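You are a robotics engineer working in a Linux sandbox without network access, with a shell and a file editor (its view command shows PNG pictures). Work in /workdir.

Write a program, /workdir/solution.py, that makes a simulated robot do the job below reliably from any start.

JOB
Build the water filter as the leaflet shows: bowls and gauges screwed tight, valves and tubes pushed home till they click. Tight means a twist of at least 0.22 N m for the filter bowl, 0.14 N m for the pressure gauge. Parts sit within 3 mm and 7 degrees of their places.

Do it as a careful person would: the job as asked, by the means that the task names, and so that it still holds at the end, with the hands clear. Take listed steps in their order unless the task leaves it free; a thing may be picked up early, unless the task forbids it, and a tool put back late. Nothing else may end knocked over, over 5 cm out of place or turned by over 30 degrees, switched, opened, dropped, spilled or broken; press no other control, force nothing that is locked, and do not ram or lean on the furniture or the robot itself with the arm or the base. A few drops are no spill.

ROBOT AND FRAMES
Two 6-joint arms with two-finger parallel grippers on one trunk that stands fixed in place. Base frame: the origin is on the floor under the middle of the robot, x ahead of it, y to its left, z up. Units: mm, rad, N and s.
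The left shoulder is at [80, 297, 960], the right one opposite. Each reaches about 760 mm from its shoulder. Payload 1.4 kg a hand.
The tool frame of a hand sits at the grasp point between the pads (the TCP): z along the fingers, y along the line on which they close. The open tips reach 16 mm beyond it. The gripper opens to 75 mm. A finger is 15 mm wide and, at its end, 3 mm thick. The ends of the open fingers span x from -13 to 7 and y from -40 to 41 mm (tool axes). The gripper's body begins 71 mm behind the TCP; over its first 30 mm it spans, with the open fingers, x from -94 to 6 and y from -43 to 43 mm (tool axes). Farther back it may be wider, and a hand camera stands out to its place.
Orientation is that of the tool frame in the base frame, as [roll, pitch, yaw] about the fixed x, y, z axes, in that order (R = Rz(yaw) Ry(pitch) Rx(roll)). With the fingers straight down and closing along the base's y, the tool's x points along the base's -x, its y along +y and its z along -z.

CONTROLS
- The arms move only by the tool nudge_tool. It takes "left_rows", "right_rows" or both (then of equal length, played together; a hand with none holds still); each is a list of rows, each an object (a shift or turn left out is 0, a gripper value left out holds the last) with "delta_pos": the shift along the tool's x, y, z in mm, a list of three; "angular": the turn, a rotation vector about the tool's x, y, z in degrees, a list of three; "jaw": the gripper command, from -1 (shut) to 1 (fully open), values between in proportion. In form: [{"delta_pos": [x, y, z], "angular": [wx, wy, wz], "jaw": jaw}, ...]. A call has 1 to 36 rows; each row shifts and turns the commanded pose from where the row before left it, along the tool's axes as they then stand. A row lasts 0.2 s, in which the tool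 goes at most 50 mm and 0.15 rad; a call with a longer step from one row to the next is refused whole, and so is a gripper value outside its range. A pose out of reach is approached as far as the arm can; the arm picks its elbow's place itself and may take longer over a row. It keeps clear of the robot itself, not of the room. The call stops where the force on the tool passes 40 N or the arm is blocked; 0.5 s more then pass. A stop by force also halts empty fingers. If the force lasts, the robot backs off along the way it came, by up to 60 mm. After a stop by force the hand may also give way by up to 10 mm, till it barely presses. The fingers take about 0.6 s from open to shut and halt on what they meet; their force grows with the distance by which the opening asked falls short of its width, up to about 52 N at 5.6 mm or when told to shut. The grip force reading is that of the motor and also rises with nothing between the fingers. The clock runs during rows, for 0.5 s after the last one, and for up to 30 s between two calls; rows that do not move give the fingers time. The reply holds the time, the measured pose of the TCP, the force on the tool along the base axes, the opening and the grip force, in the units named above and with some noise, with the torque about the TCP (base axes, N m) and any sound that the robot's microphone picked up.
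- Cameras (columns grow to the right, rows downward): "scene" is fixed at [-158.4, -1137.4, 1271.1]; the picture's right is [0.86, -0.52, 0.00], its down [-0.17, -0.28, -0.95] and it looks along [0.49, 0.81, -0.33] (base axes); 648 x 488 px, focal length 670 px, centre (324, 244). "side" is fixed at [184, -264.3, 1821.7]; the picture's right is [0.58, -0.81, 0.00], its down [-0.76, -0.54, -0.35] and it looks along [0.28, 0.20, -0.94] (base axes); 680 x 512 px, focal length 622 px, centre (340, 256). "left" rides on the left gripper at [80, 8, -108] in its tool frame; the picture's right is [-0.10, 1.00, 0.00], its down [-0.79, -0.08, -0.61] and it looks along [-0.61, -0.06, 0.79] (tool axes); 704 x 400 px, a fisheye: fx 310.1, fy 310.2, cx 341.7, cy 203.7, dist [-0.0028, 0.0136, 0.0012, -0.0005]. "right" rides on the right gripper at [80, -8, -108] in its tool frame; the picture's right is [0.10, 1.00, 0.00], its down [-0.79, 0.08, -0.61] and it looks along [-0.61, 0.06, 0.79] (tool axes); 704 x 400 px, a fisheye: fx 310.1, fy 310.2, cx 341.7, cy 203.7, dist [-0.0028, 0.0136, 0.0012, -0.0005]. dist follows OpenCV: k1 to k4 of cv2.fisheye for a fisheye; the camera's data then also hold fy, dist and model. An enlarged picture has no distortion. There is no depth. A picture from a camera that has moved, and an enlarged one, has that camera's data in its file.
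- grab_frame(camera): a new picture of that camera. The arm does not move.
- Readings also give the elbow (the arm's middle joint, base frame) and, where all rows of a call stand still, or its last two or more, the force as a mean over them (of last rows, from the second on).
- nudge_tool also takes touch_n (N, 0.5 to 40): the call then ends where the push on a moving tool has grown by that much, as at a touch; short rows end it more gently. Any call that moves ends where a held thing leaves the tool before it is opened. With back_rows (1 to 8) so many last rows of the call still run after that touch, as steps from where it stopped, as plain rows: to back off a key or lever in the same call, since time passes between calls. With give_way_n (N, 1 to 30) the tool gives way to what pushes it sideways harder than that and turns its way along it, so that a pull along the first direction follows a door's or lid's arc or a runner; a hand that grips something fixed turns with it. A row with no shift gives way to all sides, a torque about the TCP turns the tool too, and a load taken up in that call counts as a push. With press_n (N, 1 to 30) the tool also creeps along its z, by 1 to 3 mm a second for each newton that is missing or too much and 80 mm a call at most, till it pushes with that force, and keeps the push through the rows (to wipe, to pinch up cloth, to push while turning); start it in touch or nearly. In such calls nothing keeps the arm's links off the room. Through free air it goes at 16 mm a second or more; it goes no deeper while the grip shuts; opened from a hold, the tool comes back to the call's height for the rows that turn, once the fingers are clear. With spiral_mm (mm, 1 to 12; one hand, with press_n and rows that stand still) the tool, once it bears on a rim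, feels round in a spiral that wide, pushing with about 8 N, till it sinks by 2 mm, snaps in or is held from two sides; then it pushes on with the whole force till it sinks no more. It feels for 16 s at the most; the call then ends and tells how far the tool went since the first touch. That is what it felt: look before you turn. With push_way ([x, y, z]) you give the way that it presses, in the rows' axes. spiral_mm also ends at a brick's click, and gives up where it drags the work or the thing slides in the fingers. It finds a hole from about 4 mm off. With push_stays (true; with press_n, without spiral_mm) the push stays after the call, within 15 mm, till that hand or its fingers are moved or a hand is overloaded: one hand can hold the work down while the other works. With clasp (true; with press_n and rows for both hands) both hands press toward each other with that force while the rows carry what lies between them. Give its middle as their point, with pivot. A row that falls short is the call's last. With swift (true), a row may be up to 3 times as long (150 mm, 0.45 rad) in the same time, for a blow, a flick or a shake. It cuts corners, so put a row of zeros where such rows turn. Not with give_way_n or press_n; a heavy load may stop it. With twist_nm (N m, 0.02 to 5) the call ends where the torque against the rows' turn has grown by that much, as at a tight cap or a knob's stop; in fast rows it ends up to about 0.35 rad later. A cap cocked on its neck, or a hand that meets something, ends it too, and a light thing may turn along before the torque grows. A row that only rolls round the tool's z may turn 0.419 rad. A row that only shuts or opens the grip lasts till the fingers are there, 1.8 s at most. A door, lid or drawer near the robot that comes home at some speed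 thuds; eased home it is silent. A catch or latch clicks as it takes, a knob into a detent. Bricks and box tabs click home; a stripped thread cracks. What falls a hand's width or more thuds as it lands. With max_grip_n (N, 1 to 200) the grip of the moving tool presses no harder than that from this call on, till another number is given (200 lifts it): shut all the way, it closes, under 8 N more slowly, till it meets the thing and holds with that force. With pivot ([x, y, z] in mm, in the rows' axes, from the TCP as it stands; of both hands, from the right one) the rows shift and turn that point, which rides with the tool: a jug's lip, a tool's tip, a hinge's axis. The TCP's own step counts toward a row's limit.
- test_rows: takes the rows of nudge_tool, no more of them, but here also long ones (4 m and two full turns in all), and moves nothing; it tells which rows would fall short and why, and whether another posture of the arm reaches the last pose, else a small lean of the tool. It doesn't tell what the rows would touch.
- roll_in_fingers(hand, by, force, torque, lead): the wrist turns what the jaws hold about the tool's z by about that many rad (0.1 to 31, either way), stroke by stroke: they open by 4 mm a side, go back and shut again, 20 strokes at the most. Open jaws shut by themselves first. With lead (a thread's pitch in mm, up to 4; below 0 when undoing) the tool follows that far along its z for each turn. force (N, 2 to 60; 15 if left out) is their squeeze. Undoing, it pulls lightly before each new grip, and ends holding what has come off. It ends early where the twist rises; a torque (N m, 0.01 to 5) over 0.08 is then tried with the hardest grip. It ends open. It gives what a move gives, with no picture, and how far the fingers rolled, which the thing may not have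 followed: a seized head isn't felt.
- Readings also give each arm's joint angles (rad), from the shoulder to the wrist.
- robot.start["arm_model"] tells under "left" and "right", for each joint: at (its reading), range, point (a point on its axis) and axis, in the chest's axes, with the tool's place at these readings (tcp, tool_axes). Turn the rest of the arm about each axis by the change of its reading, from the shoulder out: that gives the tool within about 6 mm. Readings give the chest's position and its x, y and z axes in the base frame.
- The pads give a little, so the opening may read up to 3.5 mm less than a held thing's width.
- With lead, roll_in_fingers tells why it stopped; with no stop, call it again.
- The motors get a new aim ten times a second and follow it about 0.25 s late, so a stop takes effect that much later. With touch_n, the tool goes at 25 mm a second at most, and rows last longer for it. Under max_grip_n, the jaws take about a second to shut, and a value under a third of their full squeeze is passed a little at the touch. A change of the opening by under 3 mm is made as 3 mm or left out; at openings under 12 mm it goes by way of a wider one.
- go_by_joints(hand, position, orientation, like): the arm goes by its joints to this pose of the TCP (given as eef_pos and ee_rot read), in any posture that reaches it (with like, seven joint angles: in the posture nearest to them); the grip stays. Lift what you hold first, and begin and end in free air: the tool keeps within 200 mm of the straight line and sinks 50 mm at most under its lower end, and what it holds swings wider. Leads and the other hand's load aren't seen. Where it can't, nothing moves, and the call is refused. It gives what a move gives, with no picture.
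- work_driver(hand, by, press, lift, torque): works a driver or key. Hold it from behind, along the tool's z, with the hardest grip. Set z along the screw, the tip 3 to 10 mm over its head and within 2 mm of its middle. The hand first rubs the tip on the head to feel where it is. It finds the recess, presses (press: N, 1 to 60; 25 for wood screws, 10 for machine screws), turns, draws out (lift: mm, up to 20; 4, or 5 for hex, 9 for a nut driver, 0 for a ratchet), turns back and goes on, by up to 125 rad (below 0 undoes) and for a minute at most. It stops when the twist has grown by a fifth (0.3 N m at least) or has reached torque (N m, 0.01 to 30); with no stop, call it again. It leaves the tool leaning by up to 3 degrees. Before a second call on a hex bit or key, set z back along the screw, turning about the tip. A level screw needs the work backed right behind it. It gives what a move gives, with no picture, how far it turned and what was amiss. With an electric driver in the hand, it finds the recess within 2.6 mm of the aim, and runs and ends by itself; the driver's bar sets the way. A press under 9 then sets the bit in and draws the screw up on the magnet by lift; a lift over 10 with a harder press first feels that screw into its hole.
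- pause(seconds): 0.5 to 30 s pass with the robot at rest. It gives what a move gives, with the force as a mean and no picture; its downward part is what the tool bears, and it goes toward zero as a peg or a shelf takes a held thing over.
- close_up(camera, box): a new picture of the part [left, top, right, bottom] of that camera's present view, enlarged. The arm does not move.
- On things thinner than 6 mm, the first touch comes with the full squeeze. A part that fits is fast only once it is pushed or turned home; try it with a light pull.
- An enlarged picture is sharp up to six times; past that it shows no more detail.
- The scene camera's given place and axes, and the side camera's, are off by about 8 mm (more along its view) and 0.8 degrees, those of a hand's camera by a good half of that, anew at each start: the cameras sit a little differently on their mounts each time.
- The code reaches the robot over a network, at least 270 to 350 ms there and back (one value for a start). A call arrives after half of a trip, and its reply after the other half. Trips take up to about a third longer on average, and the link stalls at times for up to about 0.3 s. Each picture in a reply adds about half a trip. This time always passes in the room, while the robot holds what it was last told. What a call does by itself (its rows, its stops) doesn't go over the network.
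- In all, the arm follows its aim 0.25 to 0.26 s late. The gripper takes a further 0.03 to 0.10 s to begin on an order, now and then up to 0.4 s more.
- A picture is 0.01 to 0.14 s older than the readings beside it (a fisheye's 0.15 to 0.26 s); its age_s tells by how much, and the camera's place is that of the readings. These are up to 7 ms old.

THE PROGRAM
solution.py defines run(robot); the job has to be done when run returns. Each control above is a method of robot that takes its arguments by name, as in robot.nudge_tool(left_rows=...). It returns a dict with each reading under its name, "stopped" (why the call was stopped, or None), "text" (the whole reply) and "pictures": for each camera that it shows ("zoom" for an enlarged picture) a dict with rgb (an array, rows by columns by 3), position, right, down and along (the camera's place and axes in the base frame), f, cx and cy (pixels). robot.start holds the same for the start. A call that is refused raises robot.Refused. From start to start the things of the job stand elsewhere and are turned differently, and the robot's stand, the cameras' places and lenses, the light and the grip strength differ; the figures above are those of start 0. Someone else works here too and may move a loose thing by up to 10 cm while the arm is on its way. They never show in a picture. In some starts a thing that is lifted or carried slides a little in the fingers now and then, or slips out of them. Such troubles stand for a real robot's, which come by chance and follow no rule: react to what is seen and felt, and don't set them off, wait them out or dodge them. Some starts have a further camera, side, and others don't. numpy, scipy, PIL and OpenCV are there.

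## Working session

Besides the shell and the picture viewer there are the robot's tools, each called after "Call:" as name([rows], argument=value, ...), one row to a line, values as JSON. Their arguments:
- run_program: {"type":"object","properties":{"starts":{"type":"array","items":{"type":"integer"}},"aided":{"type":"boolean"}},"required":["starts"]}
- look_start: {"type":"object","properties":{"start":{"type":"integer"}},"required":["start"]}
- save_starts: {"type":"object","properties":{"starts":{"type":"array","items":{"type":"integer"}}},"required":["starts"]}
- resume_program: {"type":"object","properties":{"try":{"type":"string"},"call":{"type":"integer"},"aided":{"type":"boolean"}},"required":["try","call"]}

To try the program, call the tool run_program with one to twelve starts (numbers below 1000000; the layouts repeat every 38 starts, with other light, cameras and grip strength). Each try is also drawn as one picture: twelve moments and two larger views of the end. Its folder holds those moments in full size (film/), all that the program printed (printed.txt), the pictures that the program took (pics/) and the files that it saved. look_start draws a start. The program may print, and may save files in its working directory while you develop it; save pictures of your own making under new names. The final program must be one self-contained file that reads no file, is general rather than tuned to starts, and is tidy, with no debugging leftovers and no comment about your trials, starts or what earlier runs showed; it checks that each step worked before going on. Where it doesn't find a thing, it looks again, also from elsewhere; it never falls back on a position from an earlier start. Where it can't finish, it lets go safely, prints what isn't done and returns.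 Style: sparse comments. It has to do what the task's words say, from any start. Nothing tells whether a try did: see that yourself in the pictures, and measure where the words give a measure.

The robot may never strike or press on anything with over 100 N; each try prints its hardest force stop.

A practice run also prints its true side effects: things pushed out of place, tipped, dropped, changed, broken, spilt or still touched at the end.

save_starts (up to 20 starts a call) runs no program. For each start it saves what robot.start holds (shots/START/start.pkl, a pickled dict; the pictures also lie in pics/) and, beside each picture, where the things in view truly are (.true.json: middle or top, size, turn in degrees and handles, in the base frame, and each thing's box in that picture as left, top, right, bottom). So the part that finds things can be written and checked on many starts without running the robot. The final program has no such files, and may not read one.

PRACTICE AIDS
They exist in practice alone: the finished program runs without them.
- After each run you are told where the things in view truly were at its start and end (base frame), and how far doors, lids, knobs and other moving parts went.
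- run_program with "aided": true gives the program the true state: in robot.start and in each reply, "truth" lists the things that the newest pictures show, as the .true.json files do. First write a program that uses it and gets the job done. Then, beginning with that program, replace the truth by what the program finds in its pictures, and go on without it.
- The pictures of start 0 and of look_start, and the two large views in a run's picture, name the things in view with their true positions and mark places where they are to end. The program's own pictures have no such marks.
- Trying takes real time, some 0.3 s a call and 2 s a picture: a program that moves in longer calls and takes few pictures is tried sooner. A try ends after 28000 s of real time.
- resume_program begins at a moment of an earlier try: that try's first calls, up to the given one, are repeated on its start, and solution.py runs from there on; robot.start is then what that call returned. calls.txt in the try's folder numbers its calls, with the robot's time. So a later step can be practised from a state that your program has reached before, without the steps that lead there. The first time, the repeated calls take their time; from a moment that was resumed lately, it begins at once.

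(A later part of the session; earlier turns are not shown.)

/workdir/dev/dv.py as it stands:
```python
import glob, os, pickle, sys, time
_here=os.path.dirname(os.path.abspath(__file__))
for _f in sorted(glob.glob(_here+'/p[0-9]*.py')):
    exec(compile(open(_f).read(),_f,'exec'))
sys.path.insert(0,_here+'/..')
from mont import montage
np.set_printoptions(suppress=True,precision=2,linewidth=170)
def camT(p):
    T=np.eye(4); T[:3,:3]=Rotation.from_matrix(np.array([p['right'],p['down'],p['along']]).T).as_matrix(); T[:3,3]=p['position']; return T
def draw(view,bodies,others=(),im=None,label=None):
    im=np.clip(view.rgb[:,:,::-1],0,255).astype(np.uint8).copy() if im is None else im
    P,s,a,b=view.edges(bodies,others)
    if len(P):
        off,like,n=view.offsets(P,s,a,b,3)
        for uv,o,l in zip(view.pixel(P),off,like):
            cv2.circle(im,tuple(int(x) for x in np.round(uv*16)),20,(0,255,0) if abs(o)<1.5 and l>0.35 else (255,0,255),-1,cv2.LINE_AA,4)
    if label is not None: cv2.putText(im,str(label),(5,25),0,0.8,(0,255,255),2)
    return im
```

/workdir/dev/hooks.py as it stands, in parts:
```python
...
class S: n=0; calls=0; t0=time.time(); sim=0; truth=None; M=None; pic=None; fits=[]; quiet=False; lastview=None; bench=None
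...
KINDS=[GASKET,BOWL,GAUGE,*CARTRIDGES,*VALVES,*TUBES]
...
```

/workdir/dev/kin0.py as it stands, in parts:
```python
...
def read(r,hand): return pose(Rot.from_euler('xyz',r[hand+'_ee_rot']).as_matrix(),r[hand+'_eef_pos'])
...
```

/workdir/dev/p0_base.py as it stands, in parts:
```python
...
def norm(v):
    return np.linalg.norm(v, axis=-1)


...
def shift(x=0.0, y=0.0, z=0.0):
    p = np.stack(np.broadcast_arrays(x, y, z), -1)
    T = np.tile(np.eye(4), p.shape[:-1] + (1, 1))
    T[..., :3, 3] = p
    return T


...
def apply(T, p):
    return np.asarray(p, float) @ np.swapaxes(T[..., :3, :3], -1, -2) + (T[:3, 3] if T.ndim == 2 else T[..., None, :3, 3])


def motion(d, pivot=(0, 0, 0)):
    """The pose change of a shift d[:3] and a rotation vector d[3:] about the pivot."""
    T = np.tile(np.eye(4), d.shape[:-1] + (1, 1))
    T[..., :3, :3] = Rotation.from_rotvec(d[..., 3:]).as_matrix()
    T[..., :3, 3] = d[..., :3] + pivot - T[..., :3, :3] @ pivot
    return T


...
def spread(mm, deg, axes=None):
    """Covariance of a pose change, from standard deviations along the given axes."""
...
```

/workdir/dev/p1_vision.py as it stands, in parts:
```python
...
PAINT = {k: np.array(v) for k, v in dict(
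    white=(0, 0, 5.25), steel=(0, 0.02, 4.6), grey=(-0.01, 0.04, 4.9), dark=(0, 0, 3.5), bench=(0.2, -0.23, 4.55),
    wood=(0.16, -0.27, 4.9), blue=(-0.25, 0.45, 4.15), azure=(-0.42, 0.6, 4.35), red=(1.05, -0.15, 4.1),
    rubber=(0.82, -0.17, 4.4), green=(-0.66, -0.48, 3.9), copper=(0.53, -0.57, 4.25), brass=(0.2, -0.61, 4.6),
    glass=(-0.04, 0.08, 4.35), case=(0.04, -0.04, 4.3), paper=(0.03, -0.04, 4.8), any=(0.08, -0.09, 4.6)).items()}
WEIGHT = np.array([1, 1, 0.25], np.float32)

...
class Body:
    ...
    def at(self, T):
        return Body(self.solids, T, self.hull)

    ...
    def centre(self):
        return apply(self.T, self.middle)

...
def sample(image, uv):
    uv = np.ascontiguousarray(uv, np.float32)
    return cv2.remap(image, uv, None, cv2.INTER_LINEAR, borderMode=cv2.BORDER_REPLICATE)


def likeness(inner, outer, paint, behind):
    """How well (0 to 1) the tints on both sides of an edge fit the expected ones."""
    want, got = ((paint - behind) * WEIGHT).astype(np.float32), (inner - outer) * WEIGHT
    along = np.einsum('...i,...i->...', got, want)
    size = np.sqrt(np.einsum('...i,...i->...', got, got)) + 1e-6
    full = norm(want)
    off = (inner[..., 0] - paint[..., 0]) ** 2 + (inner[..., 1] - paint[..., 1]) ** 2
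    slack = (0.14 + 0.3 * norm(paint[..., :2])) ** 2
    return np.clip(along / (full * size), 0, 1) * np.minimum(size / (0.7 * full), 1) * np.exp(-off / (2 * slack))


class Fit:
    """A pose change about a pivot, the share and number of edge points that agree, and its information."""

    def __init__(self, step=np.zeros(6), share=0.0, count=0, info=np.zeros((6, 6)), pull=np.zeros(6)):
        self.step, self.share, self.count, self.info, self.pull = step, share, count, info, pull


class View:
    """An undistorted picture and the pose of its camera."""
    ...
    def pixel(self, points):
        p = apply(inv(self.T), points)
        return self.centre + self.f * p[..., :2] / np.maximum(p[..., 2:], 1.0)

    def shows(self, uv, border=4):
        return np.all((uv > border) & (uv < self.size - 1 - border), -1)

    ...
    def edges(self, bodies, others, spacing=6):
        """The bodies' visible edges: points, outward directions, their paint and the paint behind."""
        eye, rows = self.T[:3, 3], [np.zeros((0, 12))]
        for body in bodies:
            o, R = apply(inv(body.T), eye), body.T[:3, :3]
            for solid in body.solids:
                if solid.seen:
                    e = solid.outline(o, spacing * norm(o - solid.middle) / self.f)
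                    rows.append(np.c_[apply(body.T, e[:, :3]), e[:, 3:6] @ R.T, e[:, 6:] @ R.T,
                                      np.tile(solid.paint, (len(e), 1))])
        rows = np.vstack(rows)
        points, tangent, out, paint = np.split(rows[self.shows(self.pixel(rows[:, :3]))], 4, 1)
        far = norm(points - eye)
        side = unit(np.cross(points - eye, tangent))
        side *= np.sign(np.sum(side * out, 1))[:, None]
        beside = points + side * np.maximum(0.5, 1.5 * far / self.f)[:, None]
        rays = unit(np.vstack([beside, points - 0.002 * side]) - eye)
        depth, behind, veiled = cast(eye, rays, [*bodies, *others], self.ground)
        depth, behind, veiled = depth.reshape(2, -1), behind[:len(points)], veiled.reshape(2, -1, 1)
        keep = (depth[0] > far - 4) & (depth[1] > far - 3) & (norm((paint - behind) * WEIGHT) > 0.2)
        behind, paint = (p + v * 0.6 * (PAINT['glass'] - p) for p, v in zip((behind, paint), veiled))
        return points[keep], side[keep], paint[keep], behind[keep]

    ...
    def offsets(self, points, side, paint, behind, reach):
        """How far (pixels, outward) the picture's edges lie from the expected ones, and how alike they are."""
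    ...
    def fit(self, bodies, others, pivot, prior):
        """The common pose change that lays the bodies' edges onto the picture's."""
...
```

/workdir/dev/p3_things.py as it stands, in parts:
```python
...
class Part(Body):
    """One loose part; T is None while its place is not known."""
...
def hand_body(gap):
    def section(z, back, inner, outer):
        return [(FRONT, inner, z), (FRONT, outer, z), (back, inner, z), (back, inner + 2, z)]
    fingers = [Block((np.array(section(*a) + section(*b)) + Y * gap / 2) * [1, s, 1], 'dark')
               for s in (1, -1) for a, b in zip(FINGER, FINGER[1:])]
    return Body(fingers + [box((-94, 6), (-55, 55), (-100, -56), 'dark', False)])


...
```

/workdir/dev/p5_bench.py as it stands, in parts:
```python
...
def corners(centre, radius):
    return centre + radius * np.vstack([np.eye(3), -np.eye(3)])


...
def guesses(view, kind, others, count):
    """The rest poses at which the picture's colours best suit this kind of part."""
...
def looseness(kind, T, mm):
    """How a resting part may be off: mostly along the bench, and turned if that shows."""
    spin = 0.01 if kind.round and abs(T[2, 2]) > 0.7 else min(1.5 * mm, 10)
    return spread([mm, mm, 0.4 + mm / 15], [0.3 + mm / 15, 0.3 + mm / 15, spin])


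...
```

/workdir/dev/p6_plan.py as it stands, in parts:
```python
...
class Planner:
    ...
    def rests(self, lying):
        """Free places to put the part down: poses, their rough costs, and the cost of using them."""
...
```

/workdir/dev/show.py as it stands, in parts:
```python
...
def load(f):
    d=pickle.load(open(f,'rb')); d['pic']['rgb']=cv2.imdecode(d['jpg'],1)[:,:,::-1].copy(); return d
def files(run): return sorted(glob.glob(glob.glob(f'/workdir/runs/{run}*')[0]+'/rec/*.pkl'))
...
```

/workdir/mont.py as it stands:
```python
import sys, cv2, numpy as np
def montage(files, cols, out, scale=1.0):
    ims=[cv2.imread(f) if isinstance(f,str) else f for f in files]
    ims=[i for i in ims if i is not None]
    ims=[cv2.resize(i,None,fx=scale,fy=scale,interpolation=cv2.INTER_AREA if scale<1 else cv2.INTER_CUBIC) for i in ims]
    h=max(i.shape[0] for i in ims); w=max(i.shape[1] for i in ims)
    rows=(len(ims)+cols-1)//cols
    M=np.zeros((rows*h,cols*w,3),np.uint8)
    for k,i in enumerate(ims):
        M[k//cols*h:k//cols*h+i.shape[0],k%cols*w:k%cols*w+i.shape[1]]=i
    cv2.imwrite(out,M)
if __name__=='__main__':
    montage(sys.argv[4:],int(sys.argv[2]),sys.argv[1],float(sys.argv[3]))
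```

```bash
cd /workdir; grep -E "see |route|base " runs/011_start38/printed.txt | cut -c1-200; echo; grep -E "see |route" runs/011_start40/printed.txt | cut -c1-200 | tail -22; ls runs/011_start38/rec | tr '\n' ' '
```

```text
[   1     2s]    route 3 0.1s
[   4     6s]    route 3 0.7s
[  23    31s] base [-19.4   10.84   2.72   0.45  -0.04  -0.64] off [-0.24  1.76 -1.03  3.07  3.25 -1.51] sag [ 0.    0.02 -0.03  0.36  0.64  0.  ] lash [-0.12 -0.08  0.01  0.   -0.07 -0.04] mount [ 3.
[  27    37s]    route 3 0.3s
[  46    64s] base [-7.5   6.   -1.98  0.08  0.04 -0.73] off [ 0.26  0.57 -1.03  5.25  0.68 -2.71] sag [ 0.    0.03 -0.03  0.01  0.7   0.  ] lash [-0.16 -0.07  0.01  0.   -0.05 -0.04] mount [-0.47 -1.
[  51    72s]    see gasket True (array([-151.3,   -0.5,   14.9]), 'err [-1.3 -0.5 -0.1] yaw 33/-90.0 tilt 0.5/0')
[  52    73s]    see gasket True (array([-150.5,  -89.2,    6.3]), 'err [-0.5 -1.2 -8.7] yaw 76/-90.0 tilt 1.6/0')
[  53    74s]    see gasket True (array([-150.6,   89.2,    7.5]), 'err [-0.6  1.2 -7.5] yaw 145/-90.0 tilt 1.2/0')
[  54    77s]    see inlet valve True (array([ 18.9, 303. ,   7.1]), 'err [1.5 3.1 0.3] yaw -63/-152.0 tilt 90.3/90')
[  55    81s]    see polishing cartridge True (array([-92.6, 253.7,  43.1]), 'err [-1.6  0.7  1.1] yaw -70/-152.0 tilt 0.7/0')
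[  56    83s]    see gauge True (array([-164. ,  199.7,   12.8]), 'err [-0.   2.7 -2.7] yaw -11/7.0 tilt 1.1/0')
[  57    85s]    see gauge True (array([ 65.9, 371.9,  14.9]), 'err [-1.1  0.9 -0.6] yaw 15/103.0 tilt 0.7/0')
[  60    90s]    see carbon cartridge True (array([-200.6,  350.5,   43.4]), 'err [0.4 7.5 1.4] yaw -36/160.0 tilt 1.1/0')
[  61    92s]    see sediment cartridge True (array([-37.1, 424.9,  42.6]), 'err [-2.1  4.9  0.6] yaw -74/81.0 tilt 0.9/0')
[  69   105s]    see bowl True (array([-137. , -324.6,   26.5]), 'err [-2.  -1.7 -0.5] yaw -176/-175.0 tilt 89.4/91')
[  73   116s]    see outlet valve True (array([ -90.8, -454.6,    8.7]), 'err [-1.9 -4.2  2. ] yaw -135/135.0 tilt 89.8/90')
[  74   119s]    see inlet tube True (array([ -77.5, -366.3,   41.3]), 'err [-4.5 -1.3  0.3] yaw 102/-90.0 tilt 0.2/0')
[  75   121s]    see outlet tube False 
[  79   129s]    see bowl False 
[  80   131s]    see outlet tube False 
[  94   163s]    see bowl False 
[  95   165s]    see outlet tube False 
[  96   166s]    see outlet tube False 
[  97   167s]    see outlet tube False 

[   1     2s]    route 3 0.1s
[   3     5s]    route 3 0.6s
[  26    36s]    route 3 0.5s
[  50    69s]    see gasket True (array([-149.7,   89. ,   14.3]), 'err [ 0.3  1.  -0.7] yaw -33/-90.0 tilt 0.3/0')
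[  51    71s]    see gasket True (array([-150. ,  -86.9,   14.9]), 'err [ 0.   1.1 -0.1] yaw 42/-90.0 tilt 0.4/0')
[  52    72s]    see gasket True (array([-149.2,   -1.1,    6.6]), 'err [ 0.8 -1.1 -8.4] yaw 95/-90.0 tilt 2.3/0')
[  53    75s]    see inlet valve True (array([-194.4,  193.1,    8.8]), 'err [-2.6  2.8  2.1] yaw 80/-9.0 tilt 89.9/90')
[  54    77s]    see inlet tube False 
[  55    79s]    see polishing cartridge True (array([-138.6,  188.9,   44.1]), 'err [-0.6  0.9  2.1] yaw -61/-150.0 tilt 0.3/0')
[  56    81s]    see sediment cartridge True (array([139.3, 265.4,  42.4]), 'err [-3.7 -0.6  0.4] yaw -123/30.0 tilt 0.5/0')
[  57    83s]    see gauge True (array([ 36.4, 264.6,  13.9]), 'err [ 1.4  1.6 -1.6] yaw 8/110.0 tilt 0.5/0')
[  61    90s]    see carbon cartridge True (array([-16.2, 351.8,  42.7]), 'err [-1.2  0.8  0.7] yaw -120/-176.0 tilt 0.2/0')
[  62    91s]    see gauge True (array([ 64.3, 398.7,  14.3]), 'err [ 1.3  0.7 -1.2] yaw -45/112.0 tilt 0.6/0')
[  73   115s]    see bowl True (array([ 114.9, -334.4,   26.5]), 'err [-2.  -1.3 -0.5] yaw -82/-82.0 tilt 90.4/91')
[  74   117s]    see bowl True (array([-168. , -253.7,   26.1]), 'err [-3.5 -0.9 -0.9] yaw 61/61.0 tilt 91.8/91')
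[  75   120s]    see outlet valve True (array([-186.2, -447.6,    8.7]), 'err [-6.3 -3.6  1.9] yaw 109/19.0 tilt 90.0/90')
[  76   122s]    see inlet tube True (array([ -76.1, -366.3,   41.5]), 'err [-3.1 -1.3  0.5] yaw 111/-90.0 tilt 0.2/0')
[  96   166s]    see outlet tube False 
[  97   167s]    see outlet tube False 
[ 101   173s]    see bowl False 
[ 102   174s]    see outlet tube False 
0004.pkl 0007.pkl 0010.pkl 0013.pkl 0016.pkl 0019.pkl 0022.pkl 0023.pkl 0027.pkl 0030.pkl 0033.pkl 0036.pkl 0039.pkl 0042.pkl 0045.pkl 0046.pkl 0050.pkl 0051.pkl 0052.pkl 0053.pkl 0054.pkl 0055.pkl 0056.pkl 0057.pkl 0059.pkl 0060.pkl 0061.pkl 0064.pkl 0068.pkl 0069.pkl 0072.pkl 0073.pkl 0074.pkl 0075.pkl 0078.pkl 0079.pkl 0080.pkl 0084.pkl 0086.pkl 0089.pkl 0093.pkl 0094.pkl 0095.pkl 0096.pkl 0097.pkl 0099.pkl 0102.pkl 
```

```bash
cd /workdir/dev; python show.py 011_start38 3 0.8 68 72 75 78 79 80 93 94 95
```

```text
(no output)
```

View /tmp/m.png

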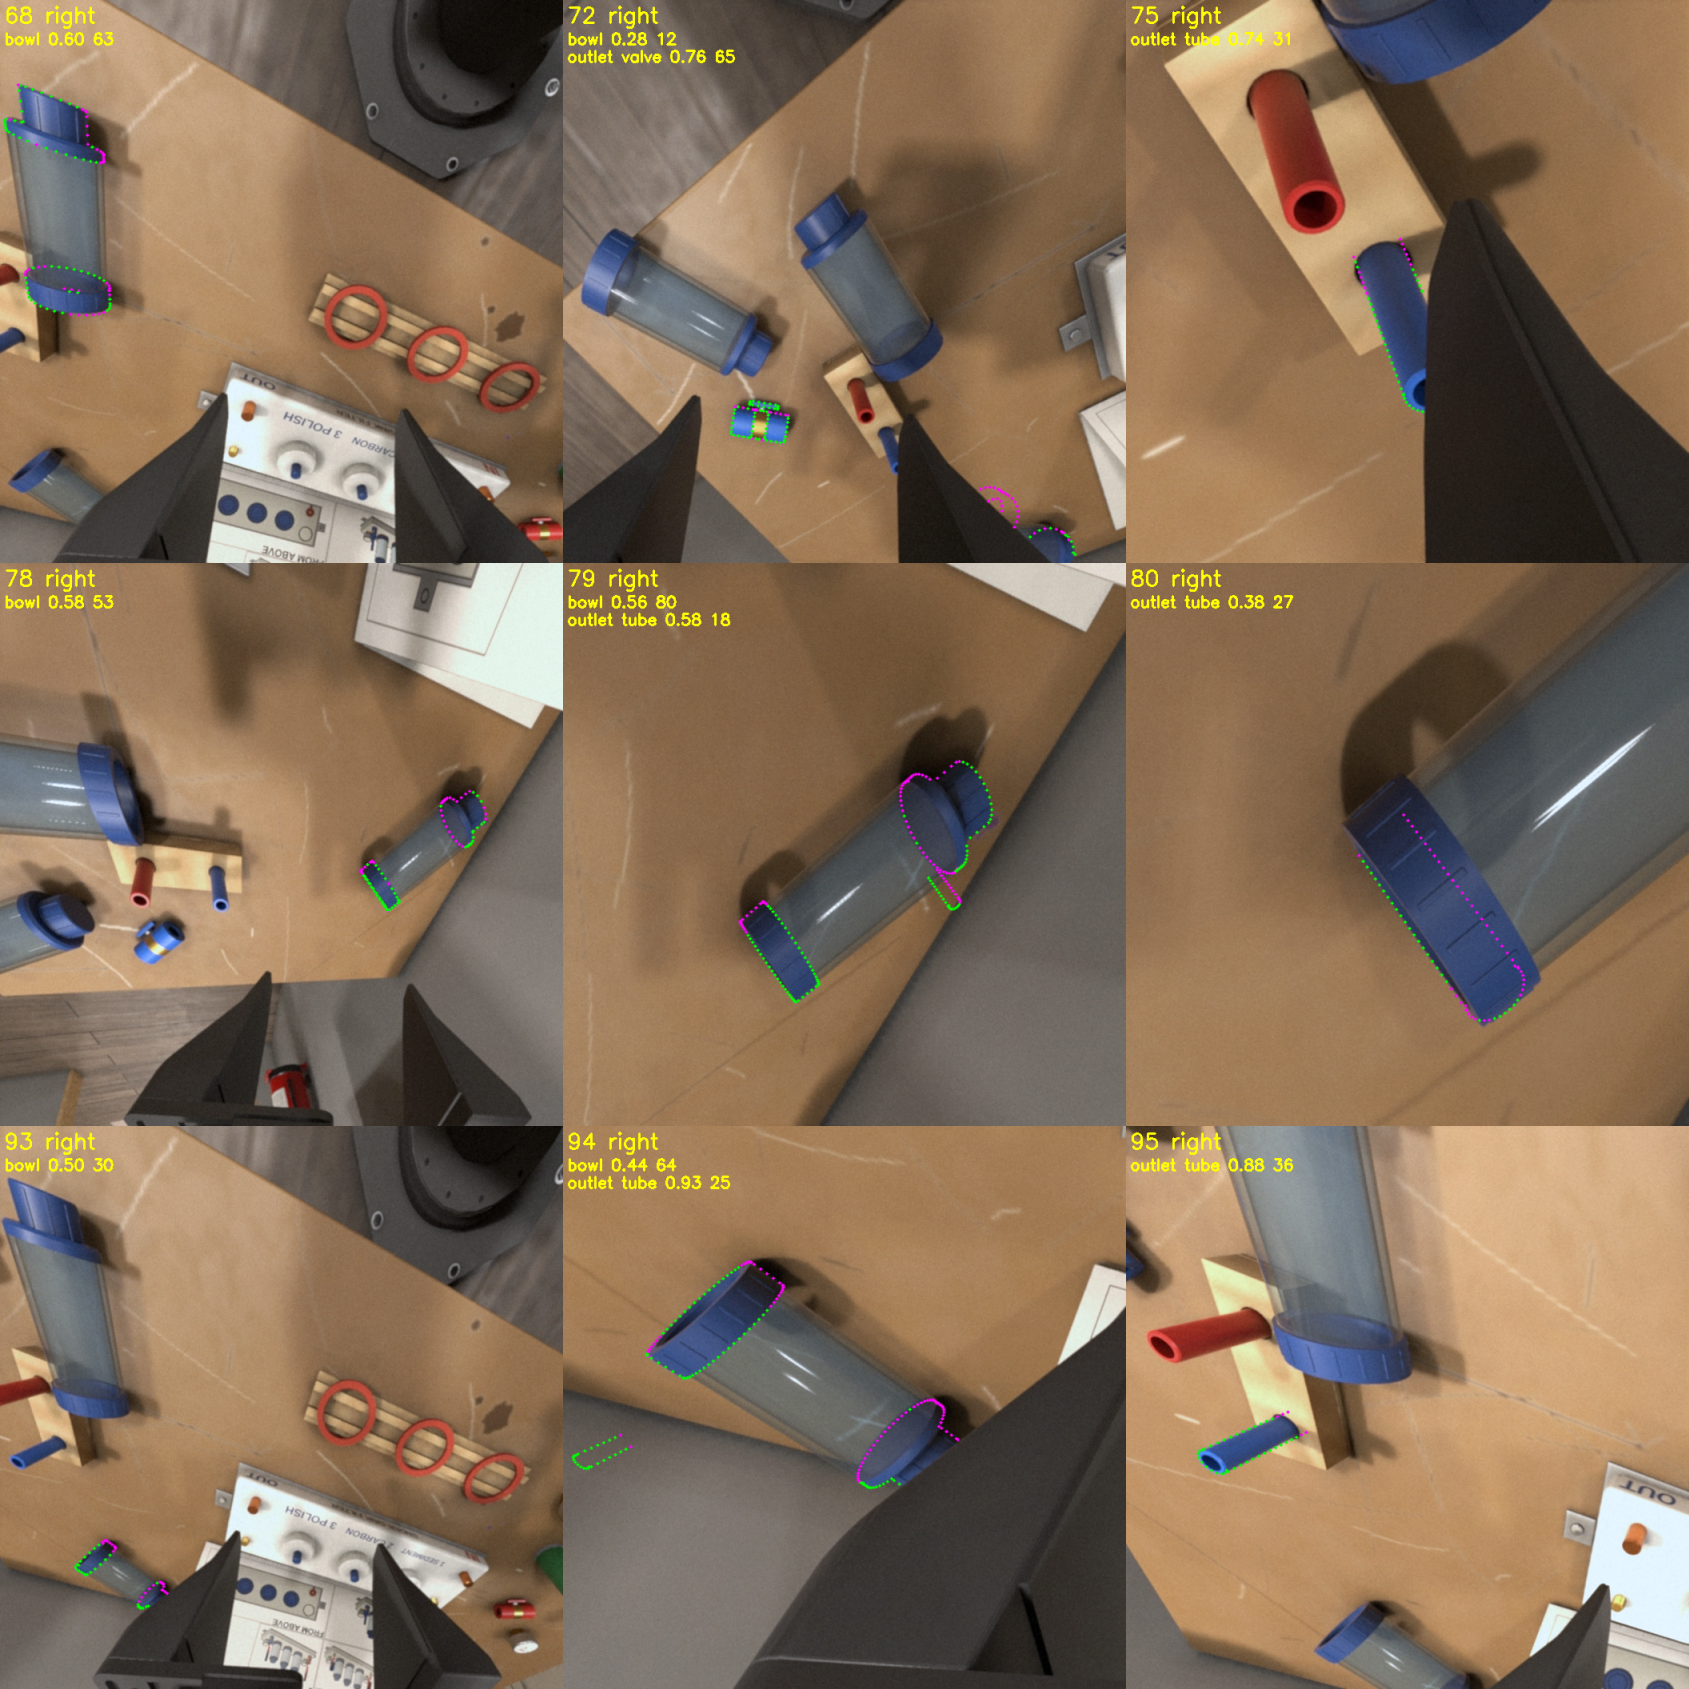

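```bash
cd /workdir/dev; cat > ev.py <<'EOF'
from hooks import *
import show
S.quiet=True
def true_parts(truth,M):
    out=[]
    for t in truth:
        k=next((k for k in KINDS if k.name in t['name']),None)
        if k is None: continue
        c=np.array(t['centre'])-M; p=Part(k)
        if abs(t['tilt']-90)<20:
            if k in VALVES:
                T=rz((t['yaw']+90)*DEG)@k.rests[1]; lever=T[:3,0]*-1
                p.T=shift(*(c-4*lever)[:2])@T
            else: p.T=shift(*c[:2])@rz(t['yaw']*DEG)@k.rests[1]
        else: p.T=shift(*c[:2],c[2]-k.height/2)
        out.append(p)
    return out
def records(run):
    seen={}
    ds=[show.load(f) for f in show.files(run)]
    for d in ds:
        for t in d['truth'] or []:
            seen.setdefault((t['name'],tuple(np.round(np.array(t['centre'])/20))),t)
    for d in ds: d['all']=list(seen.values())
    return ds
def view_of(d): return View(d['pic'],d['T1'],d['balance'])
def hand_of(d): return [hand_body(d['gap']).at(d['T1']@inv(d['T0'])@d['tool'])]
EOF
cat > e1.py <<'EOF'
from ev import *
d=[d for d in records('011_start38') if d['n']==79][0]
v=view_of(d); ps=true_parts(d['all'],d['M']); p=max([p for p in ps if p.kind is BOWL],key=lambda p:p.centre[0])
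F=v.fit([p],hand_of(d),p.centre,spread([6,6,2],[1,1,5])); p.T=motion(F.step,p.centre)@p.T
P,s,a,b=v.edges([p],hand_of(d)); off,like,n=v.offsets(P,s,a,b,3); uv=v.pixel(P)
for i in range(0,len(P),4): print(uv[i].round(),f'{off[i]:.1f} {like[i]:.2f}',sample(v.tint,(uv[i]-3*n[i])[None,None])[0,0],sample(v.tint,(uv[i]+3*n[i])[None,None])[0,0],a[i],b[i])
print(v.size)
EOF
python e1.py
```

```text
[234. 469.] 0.5 0.63 [-0.03  0.29  4.16] [ 0.22 -0.23  4.29] [-0.25  0.45  4.15] [ 0.2  -0.23  4.55]
[224. 455.] -2.0 0.35 [0.1  0.17 3.85] [ 0.24 -0.26  4.24] [-0.25  0.45  4.15] [ 0.2  -0.23  4.55]
[221. 448.] -1.3 0.16 [ 0.16 -0.05  3.89] [ 0.25 -0.27  4.34] [-0.25  0.45  4.15] [ 0.2  -0.23  4.55]
[291. 549.] -1.4 0.79 [0.02 0.22 4.4 ] [ 0.24 -0.31  4.65] [-0.25  0.45  4.15] [ 0.2  -0.23  4.55]
[285. 542.] -1.2 0.97 [-0.07  0.34  4.3 ] [ 0.24 -0.28  4.65] [-0.25  0.45  4.15] [ 0.2  -0.23  4.55]
[274. 529.] -0.2 0.93 [0.   0.3  4.21] [ 0.21 -0.29  4.66] [-0.25  0.45  4.15] [ 0.2  -0.23  4.55]
[261. 510.] -0.1 0.82 [-0.06  0.33  4.19] [ 0.23 -0.28  4.56] [-0.25  0.45  4.15] [ 0.2  -0.23  4.55]
[247. 489.] 0.2 0.83 [-0.09  0.38  4.23] [ 0.24 -0.24  4.46] [-0.25  0.45  4.15] [ 0.2  -0.23  4.55]
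[249. 423.] -3.7 0.01 [ 0.19 -0.15  3.75] [ 0.25 -0.26  3.7 ] [-0.25  0.45  4.15] [ 0.2  -0.23  4.55]
[254. 426.] -0.3 0.36 [0.08 0.21 3.62] [ 0.18 -0.22  4.18] [-0.25  0.45  4.15] [ 0.2  -0.23  4.55]
[266. 440.] -0.2 0.67 [-0.13  0.37  3.79] [-0.05  0.07  4.26] [-0.25  0.45  4.15] [ 0.06 -0.04  4.43]
[282. 462.] 0.0 0.74 [-0.2   0.38  4.2 ] [-0.07  0.09  4.32] [-0.25  0.45  4.15] [ 0.06 -0.04  4.43]
[298. 487.] 0.3 0.97 [-0.22  0.39  4.31] [-0.04  0.02  4.51] [-0.25  0.45  4.15] [ 0.06 -0.04  4.43]
[312. 509.] 0.2 0.99 [-0.28  0.44  4.24] [ 0.01 -0.03  4.48] [-0.25  0.45  4.15] [ 0.06 -0.04  4.43]
[318. 523.] 0.2 0.98 [-0.24  0.41  4.25] [ 0.22 -0.25  4.63] [-0.25  0.45  4.15] [ 0.2  -0.23  4.55]
[294. 547.] -0.2 0.98 [-0.18  0.41  4.25] [ 0.23 -0.28  4.66] [-0.25  0.45  4.15] [ 0.2  -0.23  4.55]
[316. 529.] -0.2 0.99 [-0.19  0.39  4.27] [ 0.24 -0.29  4.64] [-0.25  0.45  4.15] [ 0.2  -0.23  4.55]
[241. 431.] 0.4 0.32 [0.07 0.18 3.72] [ 0.25 -0.29  3.4 ] [-0.25  0.45  4.15] [ 0.2  -0.23  4.55]
[422. 297.] 3.2 0.29 [-0.02  0.12  3.91] [-0.01  0.12  4.  ] [-0.12  0.23  4.27] [ 0.06 -0.04  4.43]
[424. 278.] -0.7 0.08 [0.16 0.01 3.88] [ 0.17 -0.2   3.97] [-0.25  0.45  4.15] [ 0.2  -0.23  4.55]
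[493. 381.] 2.1 0.64 [-0.05  0.21  4.19] [ 0.16 -0.08  4.36] [-0.25  0.45  4.15] [ 0.2  -0.23  4.55]
[483. 388.] 2.3 0.22 [-0.    0.14  4.16] [ 0.13 -0.1   4.26] [-0.25  0.45  4.15] [ 0.2  -0.23  4.55]
[467. 380.] 3.4 0.55 [-0.03  0.16  4.27] [-0.02  0.05  4.29] [-0.12  0.23  4.27] [ 0.06 -0.04  4.43]
[450. 362.] 3.1 0.50 [-0.06  0.15  4.2 ] [-0.05  0.06  4.32] [-0.12  0.23  4.27] [ 0.06 -0.04  4.43]
[435. 337.] 1.8 0.26 [-0.07  0.15  4.08] [-0.07  0.1   4.25] [-0.12  0.23  4.27] [ 0.06 -0.04  4.43]
[435. 267.] -1.6 0.08 [0.18 0.08 3.32] [ 0.28 -0.13  3.19] [-0.25  0.45  4.15] [ 0.2  -0.23  4.55]
[449. 265.] 0.4 0.24 [0.02 0.15 3.51] [ 0.23 -0.2   2.86] [-0.25  0.45  4.15] [ 0.2  -0.23  4.55]
[505. 359.] -0.4 0.99 [-0.26  0.44  4.15] [ 0.23 -0.32  4.25] [-0.25  0.45  4.15] [ 0.2  -0.23  4.55]
[501. 377.] -0.6 0.98 [-0.17  0.36  4.24] [ 0.28 -0.33  4.26] [-0.25  0.45  4.15] [ 0.2  -0.23  4.55]
[496. 381.] 0.0 0.90 [-0.17  0.36  4.23] [ 0.24 -0.29  4.3 ] [-0.25  0.45  4.15] [ 0.2  -0.23  4.55]
[432. 269.] -4.8 0.12 [0.18 0.03 3.43] [ 0.21 -0.26  3.08] [-0.25  0.45  4.15] [ 0.2  -0.23  4.55]
[500. 248.] -0.2 0.43 [-0.03  0.13  3.45] [ 0.25 -0.33  3.31] [-0.25  0.45  4.15] [ 0.2  -0.23  4.55]
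[521. 267.] 0.0 0.94 [-0.17  0.33  4.01] [ 0.24 -0.34  4.29] [-0.25  0.45  4.15] [ 0.2  -0.23  4.55]
[535. 300.] -0.8 0.99 [-0.21  0.37  4.11] [ 0.25 -0.35  4.24] [-0.25  0.45  4.15] [ 0.2  -0.23  4.55]
[532. 324.] -1.6 0.69 [-0.13  0.39  4.18] [0.3  0.27 4.21] [-0.25  0.45  4.15] [ 0.2  -0.23  4.55]
[468. 269.] -0.4 0.13 [0.09 0.05 3.17] [ 0.24 -0.26  2.89] [-0.25  0.45  4.15] [ 0.2  -0.23  4.55]
[704 704]
```

```bash
cd /workdir/dev; python - <<'EOF'
import re
s=open('p1_vision.py').read()
old=s[s.index("def likeness"):s.index("class Fit")]
new='''def hue_miss(seen, paint):
    """Squared distance of tints from a paint, whose colour fades in the shade."""
    fade = np.clip(paint[..., 2] - seen[..., 2], 0, 0.65)
    return sum((seen[..., k] - paint[..., k] - fade * (SHADE[k] - paint[..., k])) ** 2 for k in (0, 1))


def likeness(inner, outer, paint, behind):
    """How well (0 to 1) the tints on both sides of an edge fit the expected ones."""
    want, got = ((paint - behind) * WEIGHT).astype(np.float32), (inner - outer) * WEIGHT
    along = np.einsum('...i,...i->...', got, want)
    size = np.sqrt(np.einsum('...i,...i->...', got, got)) + 1e-6
    full, slack = norm(want), (0.14 + 0.3 * norm(paint[..., :2])) ** 2
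    return np.clip(along / (full * size), 0, 1) * np.minimum(size / (0.55 * full), 1) * np.exp(-hue_miss(inner, paint) / (2 * slack))


'''
s=s.replace(old,new)
s=s.replace("WEIGHT = np.array([1, 1, 0.25], np.float32)","WEIGHT, SHADE = np.array([1, 1, 0.25], np.float32), (0.1, -0.05)")
s=s.replace('''        keep = (depth[0] > far - 4) & (depth[1] > far - 3) & (norm((paint - behind) * WEIGHT) > 0.2)
        behind, paint = (p + v * 0.6 * (PAINT['glass'] - p) for p, v in zip((behind, paint), veiled))
''','''        behind = np.where(veiled[0], 0.3 * behind + 0.7 * PAINT['glass'], behind)
        keep = (depth[0] > far - 4) & (depth[1] > far - 3) & ~veiled[1, :, 0] & (norm((paint - behind) * WEIGHT) > 0.2)
''')
open('p1_vision.py','w').write(s)
EOF
cat > e2.py <<'EOF'
from ev import *
import collections
res=collections.defaultdict(list)
for run in sys.argv[1:]:
  for d in records(run):
    if d['n']<48 or d['pic']['f']>520: continue
    v=view_of(d); ps=true_parts(d['all'],d['M']); own=hand_of(d); furn=[MANIFOLD,LEAFLET.at(shift(85))]
    for kind in KINDS:
        mine=[p for p in ps if p.kind is kind]
        before=[p for p in ps if KINDS.index(p.kind)<KINDS.index(kind)]
        G=guesses(v,kind,furn+before,len(mine)+3)
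        for T in G:
            piv=apply(T,kind.middle); foot=[STUMP.at(shift(*T[:2,3]))] if kind in TUBES and T[2,2]>0.7 else []
            F=v.fit([kind.at(T)],furn+before+own+foot,piv,looseness(kind,T,7)+spread(2,0.5))
            Tf=motion(F.step,piv)@T
            ok=any(norm(p.centre-apply(Tf,kind.middle))<12 and abs(p.T[:3,2]@Tf[:3,2])>0.9 and (kind is not BOWL or p.T[:3,2]@Tf[:3,2]>0) for p in mine)
            res[kind.name,ok].append((round(F.share,2),F.count,run[-2:],d['n']))
        for p in mine:
            uv=v.pixel(corners(p.centre,p.radius*0.7))
            if v.shows(uv).all() and norm(p.centre-v.T[:3,3])<520 and len(v.edges([p],furn+own+[q for q in ps if q is not p])[0])>0.8*len(v.edges([p],[])[0]):
                hit=any(norm(apply(T,kind.middle)-p.centre)<20 and (kind is not BOWL or p.T[:3,2]@T[:3,2]>0.8) for T in G)
                res[kind.name,'guess'].append(True if hit else (run[-2:],d['n']))
for k in KINDS:
    t=sorted(res[k.name,True]); f=sorted([x for x in res[k.name,False] if x[1]>12])[::-1]; g=res[k.name,'guess']
    print(k.name,'guessed',g.count(True),'/',len(g),[x for x in g if x is not True][:6]); print('   true',len(t),np.quantile([x[0] for x in t] or [0],[0,.1,.25,.5]),t[:3]); print('   false',len(f),f[:5])
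EOF
time python e2.py 011_start38 011_start40 011_start41
```

```text
gasket guessed 36 / 36 []
   true 44 [0.48 0.73 0.78 0.85] [(np.float64(0.48), 16, '40', 85), (np.float64(0.67), 52, '40', 49), (np.float64(0.73), 19, '41', 61)]
   false 30 [(np.float64(0.95), 57, '41', 70), (np.float64(0.92), 61, '40', 69), (np.float64(0.9), 19, '41', 88), (np.float64(0.9), 19, '41', 88), (np.float64(0.89), 39, '41', 70)]
bowl guessed 18 / 26 [('38', 72), ('38', 99), ('38', 99), ('38', 102), ('40', 72), ('40', 79)]
   true 30 [0.42 0.66 0.74 0.81] [(np.float64(0.42), 15, '40', 79), (np.float64(0.63), 36, '40', 101), (np.float64(0.65), 33, '38', 93)]
   false 29 [(np.float64(0.86), 38, '40', 79), (np.float64(0.68), 21, '40', 101), (np.float64(0.41), 16, '40', 92), (np.float64(0.38), 29, '38', 102), (np.float64(0.38), 16, '40', 69)]
gauge guessed 24 / 24 []
   true 32 [0.44 0.48 0.6  0.95] [(np.float64(0.44), 28, '38', 84), (np.float64(0.47), 28, '41', 88), (np.float64(0.47), 30, '41', 96)]
   false 64 [(np.float64(0.62), 16, '38', 68), (np.float64(0.62), 16, '38', 68), (np.float64(0.59), 13, '38', 93), (np.float64(0.48), 27, '41', 88), (np.float64(0.47), 30, '40', 65)]
sediment cartridge guessed 11 / 12 [('40', 65)]
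   true 11 [0.91 0.93 0.96 0.98] [(np.float64(0.91), 103, '41', 66), (np.float64(0.93), 65, '40', 88), (np.float64(0.96), 77, '38', 64)]
   false 67 [(np.float64(1.0), 27, '40', 60), (np.float64(1.0), 26, '40', 60), (np.float64(1.0), 25, '41', 96), (np.float64(1.0), 25, '40', 88), (np.float64(1.0), 24, '41', 96)]
carbon cartridge guessed 8 / 9 [('40', 85)]
   true 8 [0.82 0.88 0.93 0.94] [(np.float64(0.82), 128, '38', 59), (np.float64(0.91), 146, '41', 51), (np.float64(0.93), 138, '40', 88)]
   false 35 [(np.float64(0.86), 30, '38', 72), (np.float64(0.8), 24, '38', 59), (np.float64(0.65), 17, '38', 93), (np.float64(0.63), 22, '38', 68), (np.float64(0.53), 31, '40', 69)]
polishing cartridge guessed 12 / 13 [('41', 61)]
   true 13 [0.55 0.67 0.73 0.79] [(np.float64(0.55), 90, '40', 82), (np.float64(0.67), 85, '41', 88), (np.float64(0.67), 111, '40', 49)]
   false 17 [(np.float64(0.47), 39, '40', 60), (np.float64(0.41), 31, '38', 84), (np.float64(0.4), 14, '38', 69), (np.float64(0.34), 28, '40', 85), (np.float64(0.33), 16, '38', 59)]
inlet valve guessed 17 / 17 []
   true 25 [0.22 0.4  0.57 0.66] [(np.float64(0.22), 15, '40', 60), (np.float64(0.23), 18, '40', 85), (np.float64(0.31), 22, '38', 93)]
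   false 55 [(np.float64(0.77), 48, '38', 59), (np.float64(0.75), 50, '40', 65), (np.float64(0.73), 49, '40', 65), (np.float64(0.69), 41, '38', 84), (np.float64(0.64), 47, '40', 82)]
outlet valve guessed 13 / 13 []
   true 18 [0.64 0.71 0.72 0.76] [(np.float64(0.64), 47, '38', 69), (np.float64(0.7), 48, '38', 102), (np.float64(0.71), 37, '41', 51)]
   false 34 [(np.float64(0.82), 53, '40', 101), (np.float64(0.81), 55, '38', 72), (np.float64(0.77), 51, '41', 99), (np.float64(0.76), 50, '38', 78), (np.float64(0.72), 48, '41', 70)]
inlet tube guessed 14 / 14 []
   true 22 [0.48 0.6  0.63 0.85] [(np.float64(0.48), 21, '40', 100), (np.float64(0.58), 19, '38', 78), (np.float64(0.6), 9, '38', 93)]
   false 43 [(np.float64(0.83), 19, '38', 93), (np.float64(0.77), 24, '41', 51), (np.float64(0.76), 19, '40', 49), (np.float64(0.74), 14, '38', 89), (np.float64(0.66), 25, '40', 82)]
outlet tube guessed 9 / 16 [('38', 99), ('38', 102), ('40', 72), ('40', 79), ('40', 95), ('41', 99)]
   true 10 [0.79 0.87 0.93 0.94] [(np.float64(0.79), 26, '38', 78), (np.float64(0.88), 21, '38', 72), (np.float64(0.93), 25, '38', 93)]
   false 21 [(np.float64(0.86), 18, '41', 96), (np.float64(0.81), 29, '38', 93), (np.float64(0.81), 29, '38', 93), (np.float64(0.72), 26, '38', 93), (np.float64(0.65), 22, '40', 95)]
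real	1m55.943s
user	3m0.249s
sys	0m0.409s
```

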